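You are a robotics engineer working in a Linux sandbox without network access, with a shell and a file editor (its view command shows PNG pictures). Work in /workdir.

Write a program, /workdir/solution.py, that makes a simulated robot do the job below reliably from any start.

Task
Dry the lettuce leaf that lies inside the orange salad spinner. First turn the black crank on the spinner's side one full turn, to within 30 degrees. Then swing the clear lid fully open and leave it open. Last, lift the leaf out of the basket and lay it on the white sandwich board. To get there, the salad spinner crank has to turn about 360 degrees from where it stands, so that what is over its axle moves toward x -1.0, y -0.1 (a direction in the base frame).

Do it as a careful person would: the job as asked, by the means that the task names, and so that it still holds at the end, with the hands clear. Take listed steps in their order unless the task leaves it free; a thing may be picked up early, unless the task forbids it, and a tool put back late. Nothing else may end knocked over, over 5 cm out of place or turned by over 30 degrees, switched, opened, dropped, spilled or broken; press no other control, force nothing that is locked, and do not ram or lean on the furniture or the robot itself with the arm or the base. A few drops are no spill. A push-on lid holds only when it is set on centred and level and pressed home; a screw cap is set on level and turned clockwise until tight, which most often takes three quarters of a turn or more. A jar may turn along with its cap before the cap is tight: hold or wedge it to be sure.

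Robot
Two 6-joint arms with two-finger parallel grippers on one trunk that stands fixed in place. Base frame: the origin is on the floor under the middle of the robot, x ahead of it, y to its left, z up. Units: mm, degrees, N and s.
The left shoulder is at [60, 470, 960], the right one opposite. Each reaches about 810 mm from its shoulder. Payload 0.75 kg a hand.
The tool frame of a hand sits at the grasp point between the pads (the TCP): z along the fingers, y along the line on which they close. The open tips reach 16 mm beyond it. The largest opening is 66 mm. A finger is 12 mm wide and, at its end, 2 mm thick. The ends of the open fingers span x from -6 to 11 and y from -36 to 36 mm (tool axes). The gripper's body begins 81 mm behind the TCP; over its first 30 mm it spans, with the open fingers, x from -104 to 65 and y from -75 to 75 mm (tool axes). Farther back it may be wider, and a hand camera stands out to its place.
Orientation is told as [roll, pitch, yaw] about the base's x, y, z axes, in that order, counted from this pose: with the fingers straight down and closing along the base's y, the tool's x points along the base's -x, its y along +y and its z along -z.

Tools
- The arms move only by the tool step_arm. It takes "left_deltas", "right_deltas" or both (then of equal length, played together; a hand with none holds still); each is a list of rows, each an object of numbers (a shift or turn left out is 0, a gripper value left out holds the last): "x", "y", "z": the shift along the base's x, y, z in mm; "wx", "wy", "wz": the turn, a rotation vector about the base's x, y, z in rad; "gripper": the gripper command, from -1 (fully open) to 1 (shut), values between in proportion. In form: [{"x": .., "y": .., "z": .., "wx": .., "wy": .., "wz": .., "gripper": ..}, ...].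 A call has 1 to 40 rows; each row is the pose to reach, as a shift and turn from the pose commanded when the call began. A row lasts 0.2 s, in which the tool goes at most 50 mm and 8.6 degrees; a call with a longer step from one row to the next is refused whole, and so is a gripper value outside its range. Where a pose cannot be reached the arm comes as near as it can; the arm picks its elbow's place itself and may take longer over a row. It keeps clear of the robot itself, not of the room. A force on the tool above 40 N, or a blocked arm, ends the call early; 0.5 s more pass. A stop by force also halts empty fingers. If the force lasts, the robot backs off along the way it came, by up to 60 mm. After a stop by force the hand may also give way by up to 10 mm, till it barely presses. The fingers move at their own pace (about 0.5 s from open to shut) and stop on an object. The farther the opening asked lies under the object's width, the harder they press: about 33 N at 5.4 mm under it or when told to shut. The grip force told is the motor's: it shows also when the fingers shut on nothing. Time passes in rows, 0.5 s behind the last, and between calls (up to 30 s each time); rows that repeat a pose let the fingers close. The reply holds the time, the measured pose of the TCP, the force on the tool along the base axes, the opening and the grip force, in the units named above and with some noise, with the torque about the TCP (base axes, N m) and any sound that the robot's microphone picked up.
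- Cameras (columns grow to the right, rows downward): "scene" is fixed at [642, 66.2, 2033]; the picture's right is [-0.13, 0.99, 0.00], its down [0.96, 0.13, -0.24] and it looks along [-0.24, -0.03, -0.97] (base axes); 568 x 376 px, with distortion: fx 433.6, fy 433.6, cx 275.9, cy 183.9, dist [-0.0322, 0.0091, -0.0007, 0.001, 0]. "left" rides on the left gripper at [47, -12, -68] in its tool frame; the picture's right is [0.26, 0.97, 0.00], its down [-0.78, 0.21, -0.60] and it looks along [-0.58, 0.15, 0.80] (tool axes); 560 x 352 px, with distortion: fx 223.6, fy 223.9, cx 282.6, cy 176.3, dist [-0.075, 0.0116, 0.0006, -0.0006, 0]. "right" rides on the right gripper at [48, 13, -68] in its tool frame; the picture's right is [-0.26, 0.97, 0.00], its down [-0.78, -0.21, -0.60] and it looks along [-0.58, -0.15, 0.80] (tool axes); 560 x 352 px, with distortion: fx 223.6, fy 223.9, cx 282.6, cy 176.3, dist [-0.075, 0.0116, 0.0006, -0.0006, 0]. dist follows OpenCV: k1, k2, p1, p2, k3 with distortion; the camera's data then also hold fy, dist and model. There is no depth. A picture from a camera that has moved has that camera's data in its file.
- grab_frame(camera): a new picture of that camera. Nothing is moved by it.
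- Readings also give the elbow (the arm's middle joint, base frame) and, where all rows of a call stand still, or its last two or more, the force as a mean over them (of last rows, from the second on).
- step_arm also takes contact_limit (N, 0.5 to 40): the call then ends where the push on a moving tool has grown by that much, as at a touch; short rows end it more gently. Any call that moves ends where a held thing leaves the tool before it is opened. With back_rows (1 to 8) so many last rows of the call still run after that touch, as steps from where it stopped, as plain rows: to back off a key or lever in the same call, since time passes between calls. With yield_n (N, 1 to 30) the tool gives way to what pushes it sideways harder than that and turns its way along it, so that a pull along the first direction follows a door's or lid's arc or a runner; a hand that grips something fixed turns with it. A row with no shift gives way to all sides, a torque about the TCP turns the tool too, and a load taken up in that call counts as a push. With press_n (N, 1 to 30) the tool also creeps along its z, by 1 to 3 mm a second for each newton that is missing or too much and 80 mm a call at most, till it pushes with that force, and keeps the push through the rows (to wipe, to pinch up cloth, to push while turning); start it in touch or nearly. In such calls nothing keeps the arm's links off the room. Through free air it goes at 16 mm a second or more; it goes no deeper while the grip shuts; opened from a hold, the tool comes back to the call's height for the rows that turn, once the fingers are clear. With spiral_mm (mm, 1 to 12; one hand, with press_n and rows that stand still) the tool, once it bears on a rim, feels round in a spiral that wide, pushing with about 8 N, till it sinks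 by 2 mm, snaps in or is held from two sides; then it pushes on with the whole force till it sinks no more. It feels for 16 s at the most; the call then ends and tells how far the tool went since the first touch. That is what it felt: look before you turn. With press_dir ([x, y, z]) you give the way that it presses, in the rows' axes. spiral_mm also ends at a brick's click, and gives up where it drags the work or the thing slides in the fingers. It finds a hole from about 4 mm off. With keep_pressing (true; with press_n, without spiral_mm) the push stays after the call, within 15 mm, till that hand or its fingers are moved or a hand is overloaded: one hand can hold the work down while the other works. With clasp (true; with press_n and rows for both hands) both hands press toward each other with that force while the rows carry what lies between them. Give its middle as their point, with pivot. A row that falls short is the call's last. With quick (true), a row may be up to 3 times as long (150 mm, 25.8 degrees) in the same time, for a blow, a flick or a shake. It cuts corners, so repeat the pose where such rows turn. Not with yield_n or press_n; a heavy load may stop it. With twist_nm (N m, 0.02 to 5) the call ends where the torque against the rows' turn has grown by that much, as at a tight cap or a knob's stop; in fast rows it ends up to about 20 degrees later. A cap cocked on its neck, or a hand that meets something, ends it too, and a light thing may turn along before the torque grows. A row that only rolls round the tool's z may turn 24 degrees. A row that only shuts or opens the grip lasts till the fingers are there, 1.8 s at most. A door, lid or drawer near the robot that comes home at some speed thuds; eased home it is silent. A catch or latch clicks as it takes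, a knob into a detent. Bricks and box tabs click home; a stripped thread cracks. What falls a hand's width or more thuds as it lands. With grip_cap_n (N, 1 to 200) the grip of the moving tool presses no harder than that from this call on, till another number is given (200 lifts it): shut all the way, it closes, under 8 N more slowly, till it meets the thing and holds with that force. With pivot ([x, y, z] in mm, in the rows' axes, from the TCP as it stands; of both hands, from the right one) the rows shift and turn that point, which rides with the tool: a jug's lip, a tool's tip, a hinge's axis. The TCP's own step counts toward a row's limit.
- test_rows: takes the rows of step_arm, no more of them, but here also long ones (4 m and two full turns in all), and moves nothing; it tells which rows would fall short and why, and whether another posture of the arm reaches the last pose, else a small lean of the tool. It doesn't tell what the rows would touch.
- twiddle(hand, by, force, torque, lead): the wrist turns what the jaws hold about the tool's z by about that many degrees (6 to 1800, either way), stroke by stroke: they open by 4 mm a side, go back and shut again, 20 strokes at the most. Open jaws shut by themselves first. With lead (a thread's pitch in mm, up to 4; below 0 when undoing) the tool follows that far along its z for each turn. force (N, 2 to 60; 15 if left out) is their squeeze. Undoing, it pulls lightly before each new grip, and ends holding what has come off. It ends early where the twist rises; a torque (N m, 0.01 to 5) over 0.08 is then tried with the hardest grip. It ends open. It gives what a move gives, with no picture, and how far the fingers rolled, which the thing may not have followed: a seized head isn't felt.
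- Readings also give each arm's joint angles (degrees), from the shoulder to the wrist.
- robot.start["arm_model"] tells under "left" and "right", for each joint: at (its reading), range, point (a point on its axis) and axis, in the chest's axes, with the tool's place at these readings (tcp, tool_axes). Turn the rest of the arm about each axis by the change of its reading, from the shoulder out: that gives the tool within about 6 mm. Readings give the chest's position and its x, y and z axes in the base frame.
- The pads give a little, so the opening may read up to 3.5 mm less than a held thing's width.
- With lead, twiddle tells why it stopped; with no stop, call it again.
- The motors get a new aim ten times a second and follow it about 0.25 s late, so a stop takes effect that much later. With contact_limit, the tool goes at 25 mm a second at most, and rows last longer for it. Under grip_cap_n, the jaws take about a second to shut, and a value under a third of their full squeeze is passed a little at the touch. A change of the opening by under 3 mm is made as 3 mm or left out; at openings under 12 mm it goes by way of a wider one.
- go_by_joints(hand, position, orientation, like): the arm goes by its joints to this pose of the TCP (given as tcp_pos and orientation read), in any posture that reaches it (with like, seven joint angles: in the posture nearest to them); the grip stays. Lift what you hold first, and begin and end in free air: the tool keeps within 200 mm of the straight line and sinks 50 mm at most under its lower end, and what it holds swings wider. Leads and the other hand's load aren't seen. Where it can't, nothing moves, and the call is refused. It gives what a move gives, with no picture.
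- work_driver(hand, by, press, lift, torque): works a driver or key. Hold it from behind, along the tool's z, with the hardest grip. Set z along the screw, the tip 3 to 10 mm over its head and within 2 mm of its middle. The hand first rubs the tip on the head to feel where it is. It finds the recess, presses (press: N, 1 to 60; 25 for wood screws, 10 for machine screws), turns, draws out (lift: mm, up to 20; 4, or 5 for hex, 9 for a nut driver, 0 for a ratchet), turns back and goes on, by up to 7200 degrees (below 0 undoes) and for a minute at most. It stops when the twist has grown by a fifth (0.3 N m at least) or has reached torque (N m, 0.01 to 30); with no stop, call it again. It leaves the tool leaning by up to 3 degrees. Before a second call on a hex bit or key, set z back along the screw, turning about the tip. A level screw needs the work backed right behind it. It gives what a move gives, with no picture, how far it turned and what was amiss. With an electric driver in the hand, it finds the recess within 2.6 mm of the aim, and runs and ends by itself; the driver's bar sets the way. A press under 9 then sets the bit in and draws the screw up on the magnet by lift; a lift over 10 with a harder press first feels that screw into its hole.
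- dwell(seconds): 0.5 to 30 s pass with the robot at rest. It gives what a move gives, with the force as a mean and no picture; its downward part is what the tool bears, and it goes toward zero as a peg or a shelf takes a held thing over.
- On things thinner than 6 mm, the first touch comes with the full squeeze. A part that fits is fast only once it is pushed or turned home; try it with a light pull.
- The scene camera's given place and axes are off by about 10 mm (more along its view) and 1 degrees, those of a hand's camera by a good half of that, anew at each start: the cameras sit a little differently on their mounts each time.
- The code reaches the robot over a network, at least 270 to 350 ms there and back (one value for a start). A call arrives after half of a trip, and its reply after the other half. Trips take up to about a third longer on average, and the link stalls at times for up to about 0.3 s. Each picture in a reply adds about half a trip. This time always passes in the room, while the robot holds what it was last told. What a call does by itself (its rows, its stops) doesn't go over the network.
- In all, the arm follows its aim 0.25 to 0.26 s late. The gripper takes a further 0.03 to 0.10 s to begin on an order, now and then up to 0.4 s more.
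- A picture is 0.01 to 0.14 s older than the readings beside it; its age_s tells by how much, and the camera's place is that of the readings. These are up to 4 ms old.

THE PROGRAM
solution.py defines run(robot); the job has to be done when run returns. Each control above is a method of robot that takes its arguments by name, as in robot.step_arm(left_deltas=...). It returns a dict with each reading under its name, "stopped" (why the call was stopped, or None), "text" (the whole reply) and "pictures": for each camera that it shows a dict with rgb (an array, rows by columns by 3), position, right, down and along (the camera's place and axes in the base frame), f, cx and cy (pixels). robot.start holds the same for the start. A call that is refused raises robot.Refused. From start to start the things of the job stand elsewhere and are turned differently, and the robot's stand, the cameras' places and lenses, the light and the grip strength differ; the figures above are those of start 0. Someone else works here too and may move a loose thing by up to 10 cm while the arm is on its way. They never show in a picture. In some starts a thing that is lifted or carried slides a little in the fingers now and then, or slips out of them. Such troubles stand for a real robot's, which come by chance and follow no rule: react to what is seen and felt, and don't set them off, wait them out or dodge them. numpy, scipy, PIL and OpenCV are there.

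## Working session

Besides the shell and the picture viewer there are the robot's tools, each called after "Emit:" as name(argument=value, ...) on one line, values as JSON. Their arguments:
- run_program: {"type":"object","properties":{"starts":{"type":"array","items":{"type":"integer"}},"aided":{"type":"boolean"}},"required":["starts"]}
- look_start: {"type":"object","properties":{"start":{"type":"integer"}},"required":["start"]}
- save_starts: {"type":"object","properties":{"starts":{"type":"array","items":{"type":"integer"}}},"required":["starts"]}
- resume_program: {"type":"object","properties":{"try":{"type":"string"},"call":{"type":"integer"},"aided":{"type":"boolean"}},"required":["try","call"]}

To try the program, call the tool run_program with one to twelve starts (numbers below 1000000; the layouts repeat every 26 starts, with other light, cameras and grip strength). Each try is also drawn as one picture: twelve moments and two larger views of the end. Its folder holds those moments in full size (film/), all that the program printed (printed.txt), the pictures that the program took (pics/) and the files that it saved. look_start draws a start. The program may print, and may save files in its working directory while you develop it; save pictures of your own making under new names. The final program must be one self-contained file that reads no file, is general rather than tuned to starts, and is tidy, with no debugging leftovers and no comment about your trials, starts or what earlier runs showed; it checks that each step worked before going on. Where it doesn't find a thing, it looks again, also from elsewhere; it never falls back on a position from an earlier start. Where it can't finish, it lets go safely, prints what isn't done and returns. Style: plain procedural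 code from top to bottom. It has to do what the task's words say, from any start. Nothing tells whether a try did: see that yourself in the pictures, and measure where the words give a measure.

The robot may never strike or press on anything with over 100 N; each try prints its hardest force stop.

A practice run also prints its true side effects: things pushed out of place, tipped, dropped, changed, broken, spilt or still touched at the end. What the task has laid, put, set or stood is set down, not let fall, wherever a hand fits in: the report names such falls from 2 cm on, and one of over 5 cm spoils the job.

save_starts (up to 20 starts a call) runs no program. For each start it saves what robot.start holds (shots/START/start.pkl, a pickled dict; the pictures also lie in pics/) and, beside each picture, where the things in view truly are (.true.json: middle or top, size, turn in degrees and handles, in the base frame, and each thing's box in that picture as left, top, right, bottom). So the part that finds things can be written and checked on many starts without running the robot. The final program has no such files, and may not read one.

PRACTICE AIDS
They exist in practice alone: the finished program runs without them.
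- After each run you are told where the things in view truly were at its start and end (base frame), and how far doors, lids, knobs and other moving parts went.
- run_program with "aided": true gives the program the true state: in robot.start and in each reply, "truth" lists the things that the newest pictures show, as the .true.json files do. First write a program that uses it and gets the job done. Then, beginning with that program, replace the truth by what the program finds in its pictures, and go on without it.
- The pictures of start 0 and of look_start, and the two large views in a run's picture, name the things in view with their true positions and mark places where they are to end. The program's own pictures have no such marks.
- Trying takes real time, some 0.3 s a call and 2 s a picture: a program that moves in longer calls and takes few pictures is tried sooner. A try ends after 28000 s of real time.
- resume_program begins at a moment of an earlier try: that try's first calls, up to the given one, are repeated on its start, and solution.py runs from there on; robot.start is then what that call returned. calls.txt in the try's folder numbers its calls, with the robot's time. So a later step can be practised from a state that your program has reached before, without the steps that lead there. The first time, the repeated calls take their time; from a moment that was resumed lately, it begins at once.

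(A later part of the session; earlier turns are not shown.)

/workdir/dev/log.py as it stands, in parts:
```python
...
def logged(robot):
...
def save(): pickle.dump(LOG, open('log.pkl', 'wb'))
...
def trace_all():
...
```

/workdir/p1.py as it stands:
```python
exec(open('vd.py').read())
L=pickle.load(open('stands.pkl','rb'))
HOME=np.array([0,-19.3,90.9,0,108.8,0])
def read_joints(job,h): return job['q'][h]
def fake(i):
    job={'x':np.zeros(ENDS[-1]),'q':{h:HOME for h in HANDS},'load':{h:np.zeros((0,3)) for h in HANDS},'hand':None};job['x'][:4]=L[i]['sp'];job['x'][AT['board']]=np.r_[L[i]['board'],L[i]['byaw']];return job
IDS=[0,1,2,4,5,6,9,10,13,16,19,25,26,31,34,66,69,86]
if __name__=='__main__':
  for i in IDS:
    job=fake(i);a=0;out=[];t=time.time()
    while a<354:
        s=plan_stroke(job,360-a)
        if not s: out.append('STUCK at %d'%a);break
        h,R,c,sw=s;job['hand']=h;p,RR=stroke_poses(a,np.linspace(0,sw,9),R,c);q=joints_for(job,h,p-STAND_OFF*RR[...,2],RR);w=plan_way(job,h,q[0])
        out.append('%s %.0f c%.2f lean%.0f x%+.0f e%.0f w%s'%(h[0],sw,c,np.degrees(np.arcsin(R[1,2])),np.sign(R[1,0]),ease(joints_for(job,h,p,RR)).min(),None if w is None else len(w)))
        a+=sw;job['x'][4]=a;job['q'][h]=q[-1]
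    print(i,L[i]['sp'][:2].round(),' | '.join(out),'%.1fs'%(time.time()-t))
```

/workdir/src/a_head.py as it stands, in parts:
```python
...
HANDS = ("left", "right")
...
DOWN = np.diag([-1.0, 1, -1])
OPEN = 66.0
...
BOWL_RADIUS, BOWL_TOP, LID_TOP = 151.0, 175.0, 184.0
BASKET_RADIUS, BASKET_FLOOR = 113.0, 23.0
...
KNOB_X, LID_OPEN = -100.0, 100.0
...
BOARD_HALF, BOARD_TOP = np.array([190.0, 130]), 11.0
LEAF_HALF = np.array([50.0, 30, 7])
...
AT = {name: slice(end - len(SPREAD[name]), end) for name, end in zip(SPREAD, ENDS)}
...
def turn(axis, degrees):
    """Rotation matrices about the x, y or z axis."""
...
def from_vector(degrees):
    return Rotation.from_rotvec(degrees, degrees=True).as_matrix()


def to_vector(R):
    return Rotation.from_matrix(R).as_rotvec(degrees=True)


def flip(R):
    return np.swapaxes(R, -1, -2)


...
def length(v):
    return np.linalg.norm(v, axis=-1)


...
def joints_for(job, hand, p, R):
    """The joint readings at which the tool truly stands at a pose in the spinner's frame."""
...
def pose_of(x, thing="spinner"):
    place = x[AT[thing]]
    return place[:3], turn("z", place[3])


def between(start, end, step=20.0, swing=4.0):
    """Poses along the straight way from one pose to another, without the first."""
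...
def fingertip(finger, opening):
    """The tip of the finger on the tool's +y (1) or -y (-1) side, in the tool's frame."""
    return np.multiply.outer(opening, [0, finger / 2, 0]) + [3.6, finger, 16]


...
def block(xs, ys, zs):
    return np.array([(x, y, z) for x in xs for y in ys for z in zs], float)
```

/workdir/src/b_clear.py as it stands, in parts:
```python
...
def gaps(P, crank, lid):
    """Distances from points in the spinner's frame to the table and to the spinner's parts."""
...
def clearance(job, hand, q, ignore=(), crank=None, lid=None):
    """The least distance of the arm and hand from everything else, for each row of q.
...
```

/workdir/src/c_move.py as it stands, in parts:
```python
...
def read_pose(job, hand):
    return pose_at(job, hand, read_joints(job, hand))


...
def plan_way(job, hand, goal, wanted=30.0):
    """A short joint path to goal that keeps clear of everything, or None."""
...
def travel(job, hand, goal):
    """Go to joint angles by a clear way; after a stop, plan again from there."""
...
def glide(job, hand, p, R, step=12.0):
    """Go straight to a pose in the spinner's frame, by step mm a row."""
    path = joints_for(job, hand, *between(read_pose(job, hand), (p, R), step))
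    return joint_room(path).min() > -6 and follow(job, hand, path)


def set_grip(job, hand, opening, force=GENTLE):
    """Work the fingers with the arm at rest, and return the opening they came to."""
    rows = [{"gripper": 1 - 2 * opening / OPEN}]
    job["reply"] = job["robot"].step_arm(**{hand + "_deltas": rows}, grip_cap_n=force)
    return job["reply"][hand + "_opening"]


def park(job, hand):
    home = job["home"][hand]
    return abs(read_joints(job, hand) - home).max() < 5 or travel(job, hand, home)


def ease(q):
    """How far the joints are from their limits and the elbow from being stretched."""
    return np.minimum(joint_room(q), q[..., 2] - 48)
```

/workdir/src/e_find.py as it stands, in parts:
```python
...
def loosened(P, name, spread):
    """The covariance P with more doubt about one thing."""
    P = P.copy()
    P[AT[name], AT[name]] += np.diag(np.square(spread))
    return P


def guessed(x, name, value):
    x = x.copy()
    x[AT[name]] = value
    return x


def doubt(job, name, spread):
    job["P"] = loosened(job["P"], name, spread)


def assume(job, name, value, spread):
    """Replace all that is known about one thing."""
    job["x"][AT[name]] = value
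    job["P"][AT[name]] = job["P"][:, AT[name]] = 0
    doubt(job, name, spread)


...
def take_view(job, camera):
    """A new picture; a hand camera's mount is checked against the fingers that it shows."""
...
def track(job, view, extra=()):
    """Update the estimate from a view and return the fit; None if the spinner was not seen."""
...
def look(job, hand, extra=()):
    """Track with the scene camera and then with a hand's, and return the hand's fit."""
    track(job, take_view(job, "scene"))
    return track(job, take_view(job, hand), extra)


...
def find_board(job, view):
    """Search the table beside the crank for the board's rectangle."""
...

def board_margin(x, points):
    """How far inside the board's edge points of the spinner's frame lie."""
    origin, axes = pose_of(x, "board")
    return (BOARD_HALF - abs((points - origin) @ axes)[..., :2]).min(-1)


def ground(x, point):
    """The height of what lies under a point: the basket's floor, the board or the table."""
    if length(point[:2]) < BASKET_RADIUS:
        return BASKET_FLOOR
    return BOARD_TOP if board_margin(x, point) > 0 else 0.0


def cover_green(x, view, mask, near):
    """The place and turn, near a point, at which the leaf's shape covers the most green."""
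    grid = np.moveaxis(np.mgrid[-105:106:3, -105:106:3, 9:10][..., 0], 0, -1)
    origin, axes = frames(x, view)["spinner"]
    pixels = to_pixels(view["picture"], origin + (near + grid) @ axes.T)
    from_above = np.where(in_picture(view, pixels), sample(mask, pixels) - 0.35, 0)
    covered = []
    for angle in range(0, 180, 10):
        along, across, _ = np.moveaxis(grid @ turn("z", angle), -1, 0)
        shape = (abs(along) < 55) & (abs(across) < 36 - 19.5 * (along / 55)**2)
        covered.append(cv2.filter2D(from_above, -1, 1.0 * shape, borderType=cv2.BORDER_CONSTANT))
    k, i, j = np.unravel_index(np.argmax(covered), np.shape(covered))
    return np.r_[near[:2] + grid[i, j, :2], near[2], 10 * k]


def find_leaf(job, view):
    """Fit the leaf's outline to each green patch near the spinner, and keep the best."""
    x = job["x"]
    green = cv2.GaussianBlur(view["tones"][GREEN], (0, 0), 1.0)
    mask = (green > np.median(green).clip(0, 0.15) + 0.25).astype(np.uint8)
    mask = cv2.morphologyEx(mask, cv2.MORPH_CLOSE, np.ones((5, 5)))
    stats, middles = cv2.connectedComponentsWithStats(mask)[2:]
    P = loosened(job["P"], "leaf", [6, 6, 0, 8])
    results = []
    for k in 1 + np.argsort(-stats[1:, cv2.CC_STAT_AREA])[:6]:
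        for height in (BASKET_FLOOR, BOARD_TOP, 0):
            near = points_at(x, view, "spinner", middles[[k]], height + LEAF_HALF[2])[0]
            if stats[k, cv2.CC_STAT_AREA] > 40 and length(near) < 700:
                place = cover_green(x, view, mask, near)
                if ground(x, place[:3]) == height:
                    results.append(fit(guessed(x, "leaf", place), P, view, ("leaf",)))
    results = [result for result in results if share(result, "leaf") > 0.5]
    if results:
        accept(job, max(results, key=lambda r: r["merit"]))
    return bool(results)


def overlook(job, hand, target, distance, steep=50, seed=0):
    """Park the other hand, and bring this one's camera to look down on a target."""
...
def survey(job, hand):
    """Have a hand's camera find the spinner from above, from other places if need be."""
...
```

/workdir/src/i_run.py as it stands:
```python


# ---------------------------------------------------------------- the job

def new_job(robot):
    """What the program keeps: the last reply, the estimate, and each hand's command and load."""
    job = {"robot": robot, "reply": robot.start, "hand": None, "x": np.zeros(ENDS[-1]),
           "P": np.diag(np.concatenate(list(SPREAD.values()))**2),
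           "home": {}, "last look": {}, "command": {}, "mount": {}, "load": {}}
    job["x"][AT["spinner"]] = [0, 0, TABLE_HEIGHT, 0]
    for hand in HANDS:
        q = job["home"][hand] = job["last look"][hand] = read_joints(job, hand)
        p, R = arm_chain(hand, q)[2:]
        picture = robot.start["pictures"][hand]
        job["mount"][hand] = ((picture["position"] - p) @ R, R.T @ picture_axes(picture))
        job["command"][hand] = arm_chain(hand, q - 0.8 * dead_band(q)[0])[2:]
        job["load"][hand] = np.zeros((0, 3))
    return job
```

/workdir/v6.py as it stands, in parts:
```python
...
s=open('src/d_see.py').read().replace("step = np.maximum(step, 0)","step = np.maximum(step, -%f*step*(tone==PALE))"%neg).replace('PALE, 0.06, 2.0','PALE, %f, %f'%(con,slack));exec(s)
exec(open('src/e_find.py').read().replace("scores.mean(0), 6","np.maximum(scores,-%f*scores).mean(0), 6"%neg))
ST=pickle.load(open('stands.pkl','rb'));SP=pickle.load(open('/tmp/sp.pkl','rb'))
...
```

View /workdir/m.png

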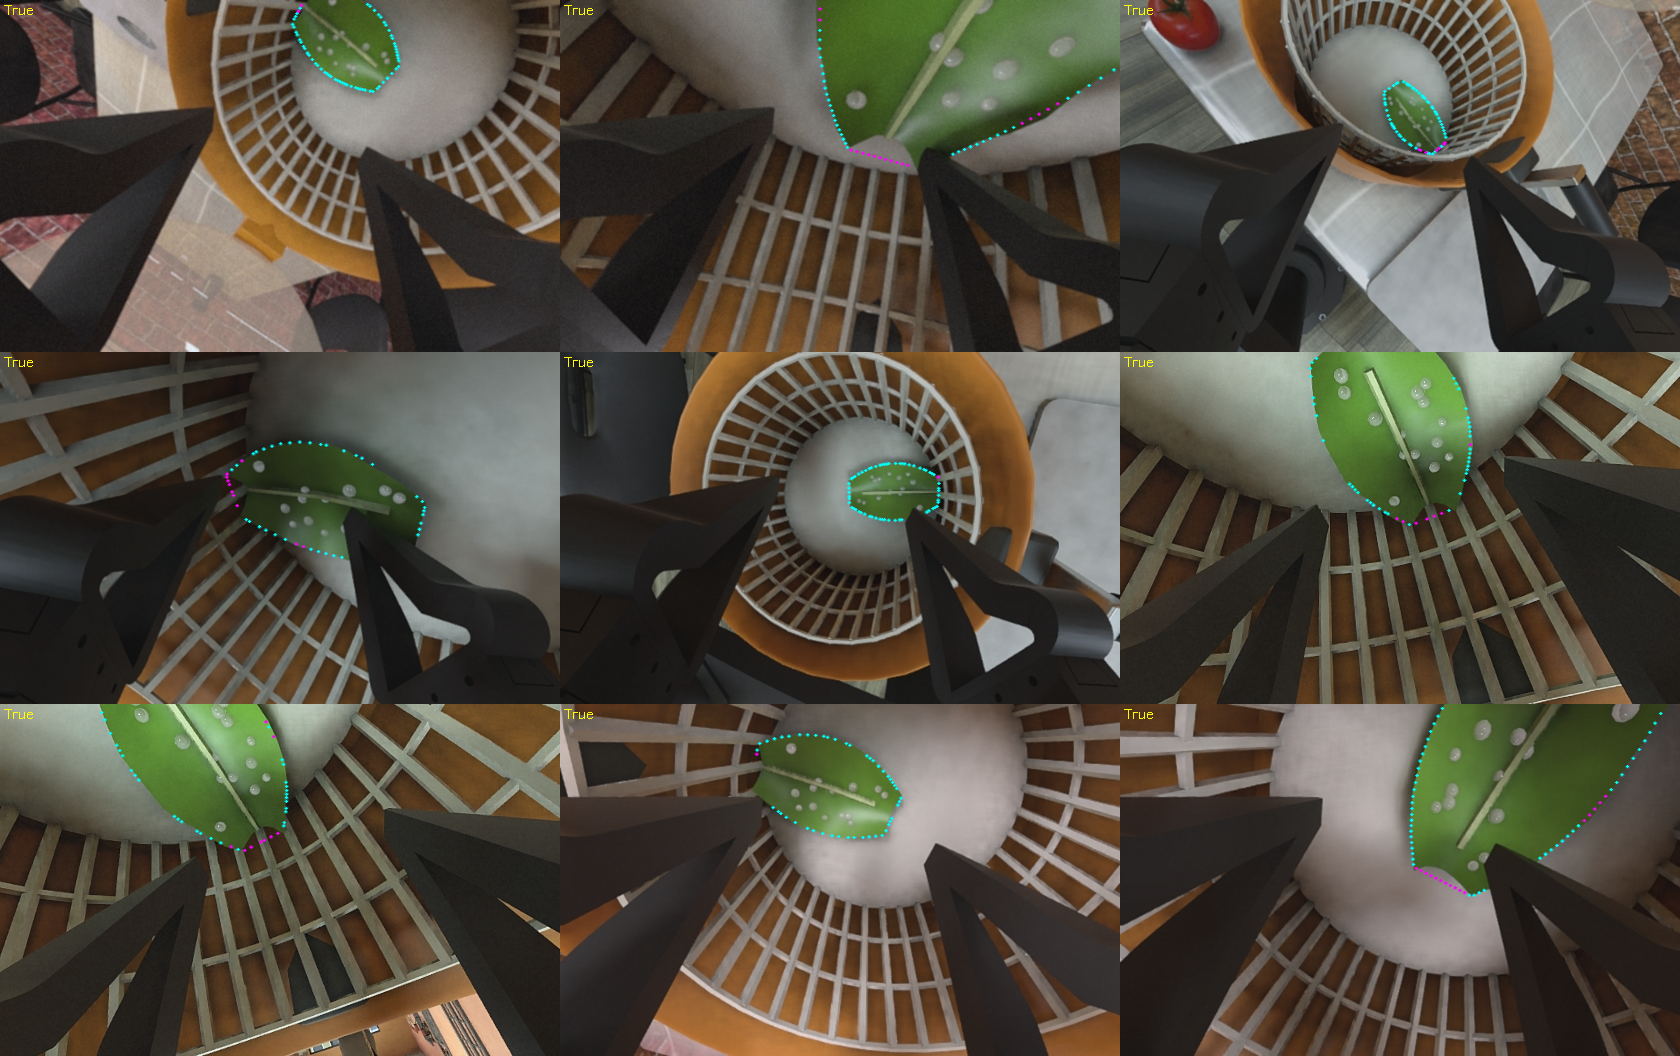

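```bash
cd /workdir && python3 - <<'E'
s=open('src/e_find.py').read()
s=s.replace('''def guessed(x, name, value):''','''def renewed(P, name, spread):
    """The covariance P with all that it knew about one thing replaced."""
    P = P.copy()
    P[AT[name]] = P[:, AT[name]] = 0
    return loosened(P, name, spread)


def guessed(x, name, value):''')
s=s.replace('''    """Replace all that is known about one thing."""
    job["x"][AT[name]] = value
    job["P"][AT[name]] = job["P"][:, AT[name]] = 0
    doubt(job, name, spread)
''','''    job["x"], job["P"] = guessed(job["x"], name, value), renewed(job["P"], name, spread)
''')
s=s.replace('P = loosened(job["P"], "leaf", [6, 6, 0, 8])','P = renewed(job["P"], "leaf", [6, 6, 1, 8])')
open('src/e_find.py','w').write(s)
E
cat > src/h_leaf.py <<'E'


# ---------------------------------------------------------------- the leaf

HOVER = np.array([0, 0, 26.0])


def hold_pose(leaf, offset, roll, lean):
    """The tool pose whose fingertips take a leaf (x, y, z, turn) by its two long edges."""
    axes = turn("z", leaf[..., 3])
    R = axes @ turn("y", lean) @ DOWN @ turn("z", roll)
    height = 2.5 - LEAF_HALF[2] + 4 * abs(np.sin(np.radians(lean)))
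    tips = leaf[..., :3] + offset * axes[..., 0] + np.multiply.outer(height, [0, 0, 1])
    return tips - R @ fingertip(0, 0), R


def plan_lay(job, hand, offset, roll, lean):
    """Merit and tool pose of the best way to lay a leaf held so on the board, or None.

    Where reach is short the hand leans farther; the leaf then pivots flat as it is set down.
    """
    random = np.random.default_rng(2)
    origin, axes = pose_of(job["x"], "board")
    spots = random.uniform([-105, -78, 0, -180], [105, 78, 0, 180], (6000, 4))
    off_middle = length(spots[:, :2] / [105, 78])
    spots[:, :3] = origin + spots[:, :3] @ axes.T + [0, 0, LEAF_HALF[2]]
    extra = 36 * random.uniform(-1, 1, len(spots))**3
    p, R = hold_pose(spots, offset, roll, lean + extra)
    down, up = (joints_for(job, hand, p + rise * HOVER, R) for rise in (0, 2))
    room = np.minimum(ease(down), ease(up))
    margin = leaf_margin(job["x"], spots)
    merit = (np.minimum(room, 12) + 0.3 * np.minimum(margin, 40) - 4 * off_middle
             - 0.5 * abs(extra))
    ranked = [k for k in np.argsort(-merit) if room[k] > 0 and margin[k] > 4][:120]
    gap = np.minimum(clearance(job, hand, down[ranked], ("table",)) + 10,
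                     clearance(job, hand, up[ranked]))
    options = [(merit[k] + 0.4 * min(free, 40), k) for k, free in zip(ranked, gap) if free > 20]
    if not options:
        return None
    best, k = max(options)
    return best, p[k], R[k]


def plan_lift(job, hand, p, R):
    """Merit and top pose of the best straight way up from a pose over the leaf, or None."""
    random = np.random.default_rng(3)
    rise = BOWL_TOP - BASKET_FLOOR + 5 if length(p[:2]) < BOWL_RADIUS else 30
    change = random.uniform(-1, 1, (120, 6)) * np.linspace(0, 1, 120)[:, None]**0.5
    part = np.linspace(0, 1, 9)[1:, None, None]
    way_p = p + part * (change[:, :3] * [70, 70, 0] + [0, 0, rise])
    way_R = from_vector((22 * part * change[:, 3:]).reshape(-1, 3)).reshape(8, -1, 3, 3) @ R
    q = joints_for(job, hand, way_p, way_R)
    corners = (leaf_corners(job["x"][AT["leaf"]]) + HOVER - p) @ R
    wall = gaps(way_p[..., None, :] + corners @ flip(way_R), 0, LID_OPEN)["bowl"].min(-1)
    room, gap = ease(q).min(0), clearance(job, hand, q).min(0)
    merit = (np.minimum(room, 12) + np.minimum(gap, 22) - length(change[:, 3:])
             + 0.3 * np.minimum(wall[3:].min(0), 25))
    merit[(room < 0) | (gap < 4) | (wall.min(0) < -3) | (wall[-1] < 15)] = -np.inf
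    k = merit.argmax()
    return (merit[k], way_p[-1, k], way_R[-1, k]) if np.isfinite(merit[k]) else None


def plan_pick(job):
    """The hand, hold and top pose that best suit both taking and laying the leaf, or None."""
    holds = np.mgrid[-24:25:12, 0:181:180, -45:46:7.5].reshape(3, -1).T
    p, R = map(np.array, zip(*(hold_pose(job["x"][AT["leaf"]], *hold) for hold in holds)))
    ranked, options = [], []
    for hand in HANDS:
        q = joints_for(job, hand, p, R)
        room, gap = ease(q), clearance(job, hand, q, ("floor", "table", "things on the table"))
        merit = (np.minimum(room, 12) + np.minimum(gap, 22) - abs(holds) @ [0.3, 0, 0.1]
                 + 6 * (hand == job["hand"]))
        ranked += [(merit[k], hand, k) for k in np.flatnonzero((room > 0) & (gap > 4))]
    for merit, hand, k in sorted(ranked, reverse=True):
        lay = len(options) < 10 and plan_lay(job, hand, *holds[k])
        lift = lay and plan_lift(job, hand, p[k] + HOVER, R[k])
        if lift:
            options.append((merit + lay[0] + lift[0], hand, holds[k], lift[1:]))
    return max(options, key=lambda option: option[0])[1:] if options else None


def holding(job, hand):
    return abs(job["reply"][hand + "_opening"] - 2 * LEAF_HALF[1] + 2) < 5


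def straddle_leaf(job, hand, hold):
    """Lower the open fingers beside the leaf, centring them by the camera at each height."""
    heights = [HOVER, 0.55 * HOVER, 0 * HOVER]
    for _ in range(9):
        if not find_leaf(job, take_view(job, hand)):
            return False
        p, R = hold_pose(job["x"][AT["leaf"]], *hold)
        here, axes = read_pose(job, hand)
        miss = here - p - heights[0]
        if length(miss) > 16 or length(to_vector(R @ axes.T)) > 12:
            return False
        if len(heights) == 1:
            return miss[2] < 5
        if abs(miss @ R[:, 1]) < (5 if len(heights) == 3 else 1.5):
            heights.pop(0)
        if not glide(job, hand, p + heights[0], R, 3):
            return False
    return False


def pick_leaf(job, hand, hold, top):
    """Reach down, take the leaf and come back up, with or without it."""
    p, R = hold_pose(job["x"][AT["leaf"]], *hold)
    if not travel(job, hand, joints_for(job, hand, *top)):
        return False
    look(job, hand)
    if length(read_pose(job, hand)[0] - top[0]) > 15:
        return False
    if glide(job, hand, p + HOVER, R) and straddle_leaf(job, hand, hold):
        set_grip(job, hand, 0)
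        if not holding(job, hand):
            set_grip(job, hand, OPEN)
    here, axes = read_pose(job, hand)
    load = (leaf_corners(job["x"][AT["leaf"]]) - here) @ axes
    glide(job, hand, np.r_[here[:2], p[2] + HOVER[2]], axes, 5)
    glide(job, hand, *top, 9)
    if holding(job, hand):
        job["load"][hand] = load
    return holding(job, hand)


def lay_leaf(job, hand, hold):
    """Carry the leaf over the board, see that the board is still there, and set the leaf down."""
    for _ in range(3):
        lay, board = plan_lay(job, hand, *hold), job["x"][AT["board"]].copy()
        if not lay or not travel(job, hand, joints_for(job, hand, lay[1] + 2 * HOVER, lay[2])):
            return False
        view = take_view(job, "scene")
        if not find_board(job, view) or length(job["x"][AT["board"]] - board) < 20:
            break
    laid = holding(job, hand) and glide(job, hand, *lay[1:], 4)
    release(job, hand)
    glide(job, hand, lay[1] + 2 * HOVER, lay[2], 6)
    return laid


def release(job, hand):
    if job["reply"][hand + "_opening"] < OPEN - 2:
        set_grip(job, hand, OPEN)
    job["load"][hand] = np.zeros((0, 3))


def locate_leaf(job):
    """Find the board and the leaf in the scene, or else look for the leaf with a hand's camera."""
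    hand = job["hand"]
    park(job, hand)
    view = take_view(job, "scene")
    track(job, view)
    if not find_board(job, view):
        return False
    if find_leaf(job, view):
        return True
    for seed, target in enumerate(([0, 0, BASKET_FLOOR], job["x"][AT["board"]][:3]) * 2):
        if overlook(job, hand, np.array(target), 330, 62 - 4 * seed, seed):
            view = take_view(job, hand)
            track(job, view)
            if find_leaf(job, view):
                return True
    return False


def move_leaf(job):
    """Take the leaf from wherever it lies to the board, until it is seen lying there."""
    laid = False
    for _ in range(9):
        if not locate_leaf(job):
            return False
        on_board = leaf_margin(job["x"], job["x"][AT["leaf"]]) > 0
        plan = not (laid and on_board) and plan_pick(job)
        if not plan:
            return on_board
        hand, hold, top = plan
        if hand != job["hand"]:
            survey(job, hand)
        else:
            laid = pick_leaf(job, hand, hold, top) and lay_leaf(job, hand, hold)
            release(job, hand)
    return False
E
python3 - <<'E'
s=open('/workdir/src/e_find.py').read()
s=s.replace('''def ground(x, point):''','''def leaf_corners(leaf):
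    return leaf[..., None, :3] + block(*np.outer(LEAF_HALF, [-1, 1])) @ flip(turn("z", leaf[..., 3]))


def leaf_margin(x, leaf):
    return board_margin(x, leaf_corners(leaf)).min(-1)


def ground(x, point):''')
s=s.replace('''    return np.r_[near[:2] + grid[i, j, :2], near[2], 10 * k]
''','''    before = x[AT["leaf"]][3]
    return np.r_[near[:2] + grid[i, j, :2], near[2], before + (10 * k - before + 90) % 180 - 90]
''')
open('/workdir/src/e_find.py','w').write(s)
E
cat >> src/i_run.py <<'E'


def run(robot):
    job = new_job(robot)
    steps = [(locate_spinner, "finding the salad spinner"), (turn_crank, "turning the crank"),
             (open_lid, "opening the lid"), (move_leaf, "laying the leaf on the board")]
    try:
        while steps and steps[0][0](job):
            steps.pop(0)
    except robot.Refused as refusal:
        print("The robot refused a call:", refusal)
    for hand in HANDS:
        release(job, hand)
        park(job, hand)
    print("Not done: " + ", ".join(name for _, name in steps) if steps else "Done.")
E
cat > dev/full.py <<'E'
plain_run = run
def run(robot):
    import sys, io
    out = io.StringIO(); keep = sys.stdout; sys.stdout = out
    trace_all()
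    try: plain_run(logged(robot))
    except Exception: traceback.print_exc(file=sys.stdout)
    sys.stdout = keep
    open('trace.txt', 'w').write(out.getvalue())
    lines = out.getvalue().split('\n')
    bad = [l.strip()[:110] for l in lines if ('-> False' in l or '[call' in l or 'Error' in l or ('-> None' in l and 'swing_lid' not in l))]
    print('\n'.join(bad[:10] + lines[-2:-1]))
    save()
E
cat > p2.py <<'E'
exec(open('p1.py').read().split("if __name__")[0])
from multiprocessing import Pool
def f(a):
    i,leaf=a;job=fake(i);job['x'][AT['lid']]=100;job['x'][AT['leaf']]=leaf;t=time.time();pl=plan_pick(job)
    if not pl: return '%d %s leaf %s NONE'%(i,L[i]['sp'][:2].round(),np.round(leaf))
    h,hold,top=pl;p,R=hold_pose(np.array(leaf,float),*hold);q=joints_for(job,h,*between((p+HOVER,R),top,10));lay=plan_lay(job,h,*hold);ql=joints_for(job,h,*lay[1:])
    c=clearance(job,h,q).min();w0=plan_way(job,h,q[-1])
    job['q'][h]=q[-1];job['load'][h]=(leaf_corners(np.array(leaf,float))-p)@R;w=plan_way(job,h,joints_for(job,h,lay[1]+2*HOVER,lay[2]))
    o,A=pose_of(job['x'],'board')
    return '%d %s leaf %s %s hold %s ease %.0f clear %.0f/%.0f lay tip %s lean %.0f ease %.0f ways %s %s %.1fs'%(i,L[i]['sp'][:2].round(),np.round(leaf),h,hold,ease(q).min(),clearance(job,h,joints_for(job,h,p,R),('floor','table')),c,((lay[1]+16*lay[2][:,2]-o)@A)[:2].round(),np.degrees(np.arccos(-lay[2][2,2])),ease(ql),None if w0 is None else len(w0),None if w is None else len(w),time.time()-t)
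if __name__=='__main__':
    for o in Pool(2).map(f,[(i,[0,-55,30,90]) for i in IDS]): print(o)
E
export OMP_NUM_THREADS=1 OPENBLAS_NUM_THREADS=1; python3 p2.py
```

```text
0 [470. 101.] leaf [  0 -55  30  90] NONE
1 [513. 292.] leaf [  0 -55  30  90] left hold [ 12. 180.  30.] ease 32 clear 4/24 lay tip [-40.  19.] lean 30 ease 18 ways 10 22 0.6s
2 [483. 149.] leaf [  0 -55  30  90] left hold [ 12. 180.  30.] ease 27 clear 4/24 lay tip [-110.   47.] lean 32 ease 12 ways 12 17 0.5s
4 [493. 319.] leaf [  0 -55  30  90] left hold [ 12. 180.  30.] ease 36 clear 4/24 lay tip [-100.    1.] lean 30 ease 17 ways 10 23 0.6s
5 [ 425. -612.] leaf [  0 -55  30  90] right hold [ 12. 180.  30.] ease 35 clear 4/24 lay tip [-39. -17.] lean 30 ease 15 ways 10 23 0.6s
6 [ 439. -576.] leaf [  0 -55  30  90] right hold [ 12. 180.  30.] ease 37 clear 4/24 lay tip [-17. -15.] lean 30 ease 16 ways 10 31 0.6s
9 [548. 322.] leaf [  0 -55  30  90] left hold [ 12. 180.  30.] ease 28 clear 4/24 lay tip [-37.   5.] lean 30 ease 17 ways 12 21 0.6s
10 [ 476. -146.] leaf [  0 -55  30  90] right hold [24.  0.  0.] ease 25 clear 4/21 lay tip [-16. -35.] lean 0 ease 27 ways 13 22 0.6s
13 [ 471. -108.] leaf [  0 -55  30  90] right hold [24.  0.  0.] ease 20 clear 4/21 lay tip [-16. -35.] lean 0 ease 21 ways 14 26 0.7s
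16 [456. 360.] leaf [  0 -55  30  90] left hold [ 12. 180.  30.] ease 33 clear 4/24 lay tip [-24. -17.] lean 30 ease 14 ways 9 26 0.5s
19 [467. 181.] leaf [  0 -55  30  90] left hold [ 12. 180.  30.] ease 28 clear 4/24 lay tip [-106.   32.] lean 35 ease 11 ways 10 15 0.5s
25 [ 497. -313.] leaf [  0 -55  30  90] right hold [ 12. 180.  30.] ease 30 clear 4/24 lay tip [ -9. -18.] lean 30 ease 29 ways 15 30 0.6s
26 [449. 300.] leaf [  0 -55  30  90] left hold [ 12. 180.  30.] ease 28 clear 4/24 lay tip [-85.  15.] lean 30 ease 16 ways 8 24 0.5s
31 [ 507. -268.] leaf [  0 -55  30  90] right hold [ 12. 180.  30.] ease 23 clear 4/24 lay tip [1. 0.] lean 30 ease 27 ways 15 26 0.6s
34 [256. 883.] leaf [  0 -55  30  90] left hold [ 12. 180.  30.] ease 32 clear 4/24 lay tip [1. 0.] lean 30 ease 26 ways 21 27 0.6s
66 [436. 723.] leaf [  0 -55  30  90] left hold [ 12. 180.  30.] ease 38 clear 4/24 lay tip [-37.   5.] lean 30 ease 18 ways 12 27 0.6s
69 [ 461. -105.] leaf [  0 -55  30  90] right hold [24.  0.  0.] ease 19 clear 4/21 lay tip [-16. -35.] lean 0 ease 22 ways 14 24 0.7s
86 [438. 104.] leaf [  0 -55  30  90] left hold [ 24. 180.  30.] ease 24 clear 4/22 lay tip [-116.   53.] lean 53 ease 3 ways 13 19 0.4s
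```

```bash
cd /workdir && python3 - <<'E'
s=open('src/h_leaf.py').read()
s=s.replace('''    Where reach is short the hand leans farther; the leaf then pivots flat as it is set down.
''','''    Where reach is short the hand leans farther, and the leaf pivots flat as it is set down.
    Where that is not enough, the leaf goes as far as it can, for the other hand to take it on.
''')
s=s.replace('''random.uniform([-105, -78, 0, -180], [105, 78, 0, 180], (6000, 4))
    off_middle = length(spots[:, :2] / [105, 78])''','''random.uniform([-150, -80, 0, -180], [120, 115, 0, 180], (15000, 4))
    off_middle = length(spots[:, :2] / BOARD_HALF)''')
s=s.replace('''0.3 * np.minimum(margin, 40) - 4 * off_middle
             - 0.5 * abs(extra))
    ranked = [k for k in np.argsort(-merit) if room[k] > 0 and margin[k] > 4][:120]''','''0.3 * np.minimum(margin, 40) + 15 * (margin > 5)
             - 6 * off_middle - 0.5 * abs(extra))
    ranked = np.argsort(-merit)
    ranked = ranked[room[ranked] > 0][:250]''')
open('src/h_leaf.py','w').write(s)
s=open('src/e_find.py').read()
s=s.replace('''    return board_margin(x, leaf_corners(leaf)).min(-1)
''','''    """How far a leaf lies inside the part of the board that is clear of its handle ends."""
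    return board_margin(x, leaf_corners(leaf), 25).min(-1)
''').replace('''def board_margin(x, points):''','''def board_margin(x, points, ends=0):''').replace('(BOARD_HALF - abs((points','(BOARD_HALF - [ends, 0] - abs((points')
open('src/e_find.py','w').write(s)
E
sed -i 's/^    for o in Pool.*/    rng=np.random.default_rng(0);A=[(i,[0,-55,30,90]) for i in (0,14,86,2)]\n    for i in [0]*14+[86]*5+[13]*6+[9]*3+[6]*3:\n        while 1:\n            l=np.r_[rng.uniform(-80,80,2),30,90+rng.normal()*15]\n            if length(leaf_corners(l)[:,:2]).max()<112: break\n        A.append((i,l))\n    for o in Pool(2).map(f,A): print(o)/' p2.py
export OMP_NUM_THREADS=1 OPENBLAS_NUM_THREADS=1; python3 p2.py
```

```text
0 [470. 101.] leaf [  0 -55  30  90] left hold [ 12. 180.  30.] ease 25 clear 4/24 lay tip [-151.   80.] lean 41 ease 5 ways 13 17 1.0s
14 [477. 114.] leaf [  0 -55  30  90] left hold [ 12. 180.  30.] ease 25 clear 4/24 lay tip [-88.  46.] lean 49 ease 1 ways 13 18 0.7s
86 [438. 104.] leaf [  0 -55  30  90] left hold [ 24. 180.  30.] ease 24 clear 4/22 lay tip [-118.   48.] lean 52 ease 2 ways 13 18 0.9s
2 [483. 149.] leaf [  0 -55  30  90] left hold [ 12. 180.  30.] ease 27 clear 4/24 lay tip [-98.  65.] lean 30 ease 10 ways 12 20 0.7s
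0 [470. 101.] leaf [ 22. -37.  30. 100.] left hold [  0. 180.  30.] ease 23 clear 12/20 lay tip [-144.   91.] lean 45 ease 5 ways 12 20 0.7s
0 [470. 101.] leaf [17. 37. 30. 79.] NONE
0 [470. 101.] leaf [-32. -12.  30.  88.] NONE
0 [470. 101.] leaf [ 18. -19.  30.  79.] left hold [  0. 180.  15.] ease 15 clear 7/15 lay tip [-132.  101.] lean 45 ease 5 ways 12 19 0.6s
0 [470. 101.] leaf [ 30. -18.  30.  88.] NONE
0 [470. 101.] leaf [35.  4. 30. 95.] NONE
0 [470. 101.] leaf [-23.  11.  30. 113.] left hold [-24.  180.   22.5] ease 12 clear 9/12 lay tip [-114.   86.] lean 53 ease 1 ways 16 27 0.5s
0 [470. 101.] leaf [ 15. -26.  30.  94.] left hold [  0. 180.  30.] ease 27 clear 15/20 lay tip [-144.   91.] lean 45 ease 5 ways 13 20 0.7s
0 [470. 101.] leaf [-15. -48.  30. 116.] NONE
0 [470. 101.] leaf [ 13. -32.  30.  86.] left hold [  0. 180.  30.] ease 23 clear 17/19 lay tip [-144.   91.] lean 45 ease 5 ways 14 20 0.7s
0 [470. 101.] leaf [41. -0. 30. 93.] NONE
0 [470. 101.] leaf [ 46. -14.  30.  74.] NONE
0 [470. 101.] leaf [-37.   6.  30. 103.] NONE
0 [470. 101.] leaf [ 9. 50. 30. 74.] left hold [-12.    0.  -22.5] ease 3 clear 7/24 lay tip [-144.   89.] lean 47 ease 7 ways 18 16 0.5s
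86 [438. 104.] leaf [-34. -14.  30. 110.] NONE
86 [438. 104.] leaf [  8.  15.  30. 108.] left hold [  0.  180.    7.5] ease 20 clear 17/19 lay tip [-132.  101.] lean 38 ease 3 ways 14 17 0.7s
86 [438. 104.] leaf [-57. -15.  30.  96.] NONE
86 [438. 104.] leaf [-11.  -2.  30.  98.] left hold [ 12. 180.  15.] ease 21 clear 12/14 lay tip [-110.   60.] lean 51 ease 4 ways 14 17 0.7s
86 [438. 104.] leaf [ 44. -31.  30.  86.] NONE
13 [ 471. -108.] leaf [-57.  27.  30.  74.] NONE
13 [ 471. -108.] leaf [-53. -17.  30.  83.] NONE
13 [ 471. -108.] leaf [ 10.  13.  30. 111.] right hold [  0.   0. -15.] ease 16 clear 15/20 lay tip [-16. -10.] lean 16 ease 30 ways 15 17 0.7s
13 [ 471. -108.] leaf [ 4.  4. 30. 61.] right hold [  0.    0.  -22.5] ease 22 clear 22/22 lay tip [-16. -10.] lean 23 ease 24 ways 13 21 0.8s
13 [ 471. -108.] leaf [-49.  12.  30.  66.] NONE
13 [ 471. -108.] leaf [ -1. -54.  30. 100.] right hold [24.  0.  0.] ease 14 clear 3/18 lay tip [-25. -26.] lean 0 ease 20 ways 15 30 0.9s
9 [548. 322.] leaf [-29.  34.  30. 105.] left hold [  0.   0. -30.] ease 13 clear 10/15 lay tip [-8. -4.] lean 30 ease 15 ways 17 19 0.8s
9 [548. 322.] leaf [ 1. 46. 30. 75.] left hold [  0.   0. -30.] ease 12 clear 10/23 lay tip [-8. -4.] lean 30 ease 15 ways 16 20 0.8s
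9 [548. 322.] leaf [ 13. -48.  30. 108.] left hold [  0. 180.  30.] ease 26 clear 8/25 lay tip [-6.  1.] lean 30 ease 15 ways 14 24 0.8s
6 [ 439. -576.] leaf [50. 16. 30. 85.] NONE
6 [ 439. -576.] leaf [-19. -28.  30. 128.] NONE
6 [ 439. -576.] leaf [45. -2. 30. 93.] NONE
```

```bash
cd /workdir && python3 - <<'E'
s=open('src/h_leaf.py').read()
s=s.replace('''    extra = 36 * random.uniform(-1, 1, len(spots))**3
    p, R = hold_pose(spots, offset, roll, lean + extra)
    down, up = (joints_for(job, hand, p + rise * HOVER, R) for rise in (0, 2))
    room = np.minimum(ease(down), ease(up))
''','''    extra = 45 * random.uniform(-1, 1, len(spots)) * random.integers(0, 2, len(spots))
    p, R = hold_pose(spots, offset, roll, lean + extra)
    above = p + 2 * HOVER - 25 * R[..., 2]
    down, up = joints_for(job, hand, p, R), joints_for(job, hand, above, R)
    room = np.where(abs(lean + extra) < 54, np.minimum(ease(down), ease(up)), -np.inf)
''').replace("return best, p[k], R[k]","return best, p[k], above[k], R[k]").replace("Merit and tool pose of the best way to lay a leaf held so on the board, or None.","Merit, TCP, place above it and tool axes of the best way to lay the leaf down, or None.")
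s=s.replace('''        if not lay or not travel(job, hand, joints_for(job, hand, lay[1] + 2 * HOVER, lay[2])):
''','''        if not lay or not travel(job, hand, joints_for(job, hand, *lay[2:])):
''').replace('''    laid = holding(job, hand) and glide(job, hand, *lay[1:], 4)
    release(job, hand)
    glide(job, hand, lay[1] + 2 * HOVER, lay[2], 6)
''','''    _, p, above, R = lay
    laid = holding(job, hand) and glide(job, hand, p, R, 5)
    release(job, hand)
    glide(job, hand, above, R, 8)
''').replace("- 0.5 * abs(extra))","- 0.3 * abs(extra))")
open('src/h_leaf.py','w').write(s)
E
cat src/*.py dev/log.py dev/full.py > solution.py
```

```text
(no output)
```

Emit:
run_program(starts=[0,9,13], aided=true)

```text
start 0: the program ran to its end; ended at 261 s after 111 calls; force stops 0; side effects: none; picture: runs/019_start0/film.png
truly, at the start (base frame, mm): salad spinner crank middle [491.0, -107.0, 934.0], turned to -0.0 degrees (shut 0.0, open 360.0); salad spinner lid middle [466.0, 101.0, 926.0], turned to -0.0 degrees (shut 0.0, open 100.0); lettuce leaf middle [475.0, 46.0, 776.0], turned 6.0 degrees; board top [523.0, -229.0, 757.0], turned 7.0 degrees; tomato middle [289.0, 294.0, 771.0], turned 6.0 degrees
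truly, at the end (base frame, mm): salad spinner crank middle [492.0, -112.0, 934.0], turned to 364.5 degrees (shut 0.0, open 360.0); salad spinner lid middle [649.0, 123.0, 1090.0], turned to 100.0 degrees (shut 0.0, open 100.0); lettuce leaf middle [470.0, 36.0, 799.0], turned -54.0 degrees; board top [523.0, -229.0, 757.0], turned 7.0 degrees; tomato middle [289.0, 294.0, 771.0], turned 6.0 degrees
truly, parts that move: salad spinner crank turns from 0 (shut) to 360 (open) degrees: -0 at the start, -0 to 364.6 on the way, 364.5 at the end; salad spinner lid turns from 0 (shut) to 100 (open) degrees: -0 at the start, -0 to 100 on the way, 100 at the end; salad spinner basket turns from 0 (shut) to 360 (open) degrees: -0 at the start, -0 to 1822.9 on the way, 1822.5 at the end
#64 t151 plan_lay(left,0.0,0.0,15.0) -> None   [0.0s]
#64 t151 plan_lay(left,-12.0,0.0,22.5) -> None   [0.0s]
#64 t151 plan_lay(left,-24.0,0.0,30.0) -> None   [0.0s]
#64 t151 plan_lay(left,12.0,0.0,7.5) -> None   [0.0s]
#64 t151 plan_lay(left,-24.0,0.0,37.5) -> None   [0.0s]
#64 t151 plan_lay(left,-24.0,180.0,37.5) -> None   [0.0s]
#64 t151 plan_lay(left,0.0,0.0,22.5) -> None   [0.0s]
#64 t151 plan_lay(left,-12.0,0.0,30.0) -> None   [0.0s]
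#64 t151 plan_lay(left,-24.0,0.0,22.5) -> None   [0.0s]
#64 t151 plan_lay(left,12.0,180.0,22.5) -> None   [0.0s]
Not done: laying the leaf on the board

start 9: the program ran to its end; ended at 246 s after 111 calls; force stops 0; side effects: none; picture: runs/019_start9/film.png
truly, at the start (base frame, mm): salad spinner crank middle [523.0, 115.0, 945.0], turned to -0.0 degrees (shut 0.0, open 360.0); salad spinner lid middle [545.0, 323.0, 937.0], turned to -0.0 degrees (shut 0.0, open 100.0); lettuce leaf middle [541.0, 268.0, 787.0], turned -7.0 degrees; board top [490.0, 2.0, 768.0], turned -7.0 degrees; tomato middle [414.0, 550.0, 782.0], turned -7.0 degrees; salad spinner basket middle [548.0, 322.0, 813.0], turned to -0.0 degrees (shut 0.0, open 360.0)
truly, at the end (base frame, mm): salad spinner crank middle [518.0, 114.0, 945.0], turned to 359.9 degrees (shut 0.0, open 360.0); salad spinner lid middle [727.0, 297.0, 1102.0], turned to 98.9 degrees (shut 0.0, open 100.0); lettuce leaf middle [480.0, 1.0, 775.0], turned 85.0 degrees; board top [490.0, 2.0, 768.0], turned -7.0 degrees; tomato middle [414.0, 550.0, 782.0], turned -7.0 degrees; salad spinner basket middle [546.0, 322.0, 813.0], turned to 1799.4 degrees (shut 0.0, open 360.0)
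truly, parts that move: salad spinner crank turns from 0 (shut) to 360 (open) degrees: -0 at the start, -0 to 359.9 on the way, 359.9 at the end; salad spinner lid turns from 0 (shut) to 100 (open) degrees: -0 at the start, -0 to 98.9 on the way, 98.9 at the end; salad spinner basket turns from 0 (shut) to 360 (open) degrees: -0 at the start, -0.2 to 1799.4 on the way, 1799.4 at the end
#1 t0 overlook(right,300,50,0) -> False   [0.0s]
#1 t0 overlook(right,260,65,1) -> False   [0.0s]
Done.

start 13: the program ran to its end; ended at 197 s after 83 calls; force stops 0; side effects: none; picture: runs/019_start13/film.png
truly, at the start (base frame, mm): salad spinner crank middle [453.0, -316.0, 928.0], turned to -0.0 degrees (shut 0.0, open 360.0); salad spinner lid middle [467.0, -108.0, 920.0], turned to -0.0 degrees (shut 0.0, open 100.0); lettuce leaf middle [466.0, -163.0, 770.0], turned -5.0 degrees; board top [423.0, -430.0, 751.0], turned -5.0 degrees; sandwich board middle [423.0, -430.0, 746.0], turned -5.0 degrees
truly, at the end (base frame, mm): salad spinner crank middle [452.0, -316.0, 928.0], turned to 360.0 degrees (shut 0.0, open 360.0); salad spinner lid middle [655.0, -124.0, 1085.0], turned to 99.9 degrees (shut 0.0, open 100.0); lettuce leaf middle [420.0, -440.0, 758.0], turned 157.0 degrees; board top [423.0, -430.0, 751.0], turned -5.0 degrees; sandwich board middle [423.0, -430.0, 746.0], turned -5.0 degrees
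truly, parts that move: salad spinner crank turns from 0 (shut) to 360 (open) degrees: -0 at the start, -0 to 360 on the way, 360 at the end; salad spinner lid turns from 0 (shut) to 100 (open) degrees: -0 at the start, -0 to 99.9 on the way, 99.9 at the end; salad spinner basket turns from 0 (shut) to 360 (open) degrees: -0 at the start, -0 to 1799.8 on the way, 1799.8 at the end
Done.
```

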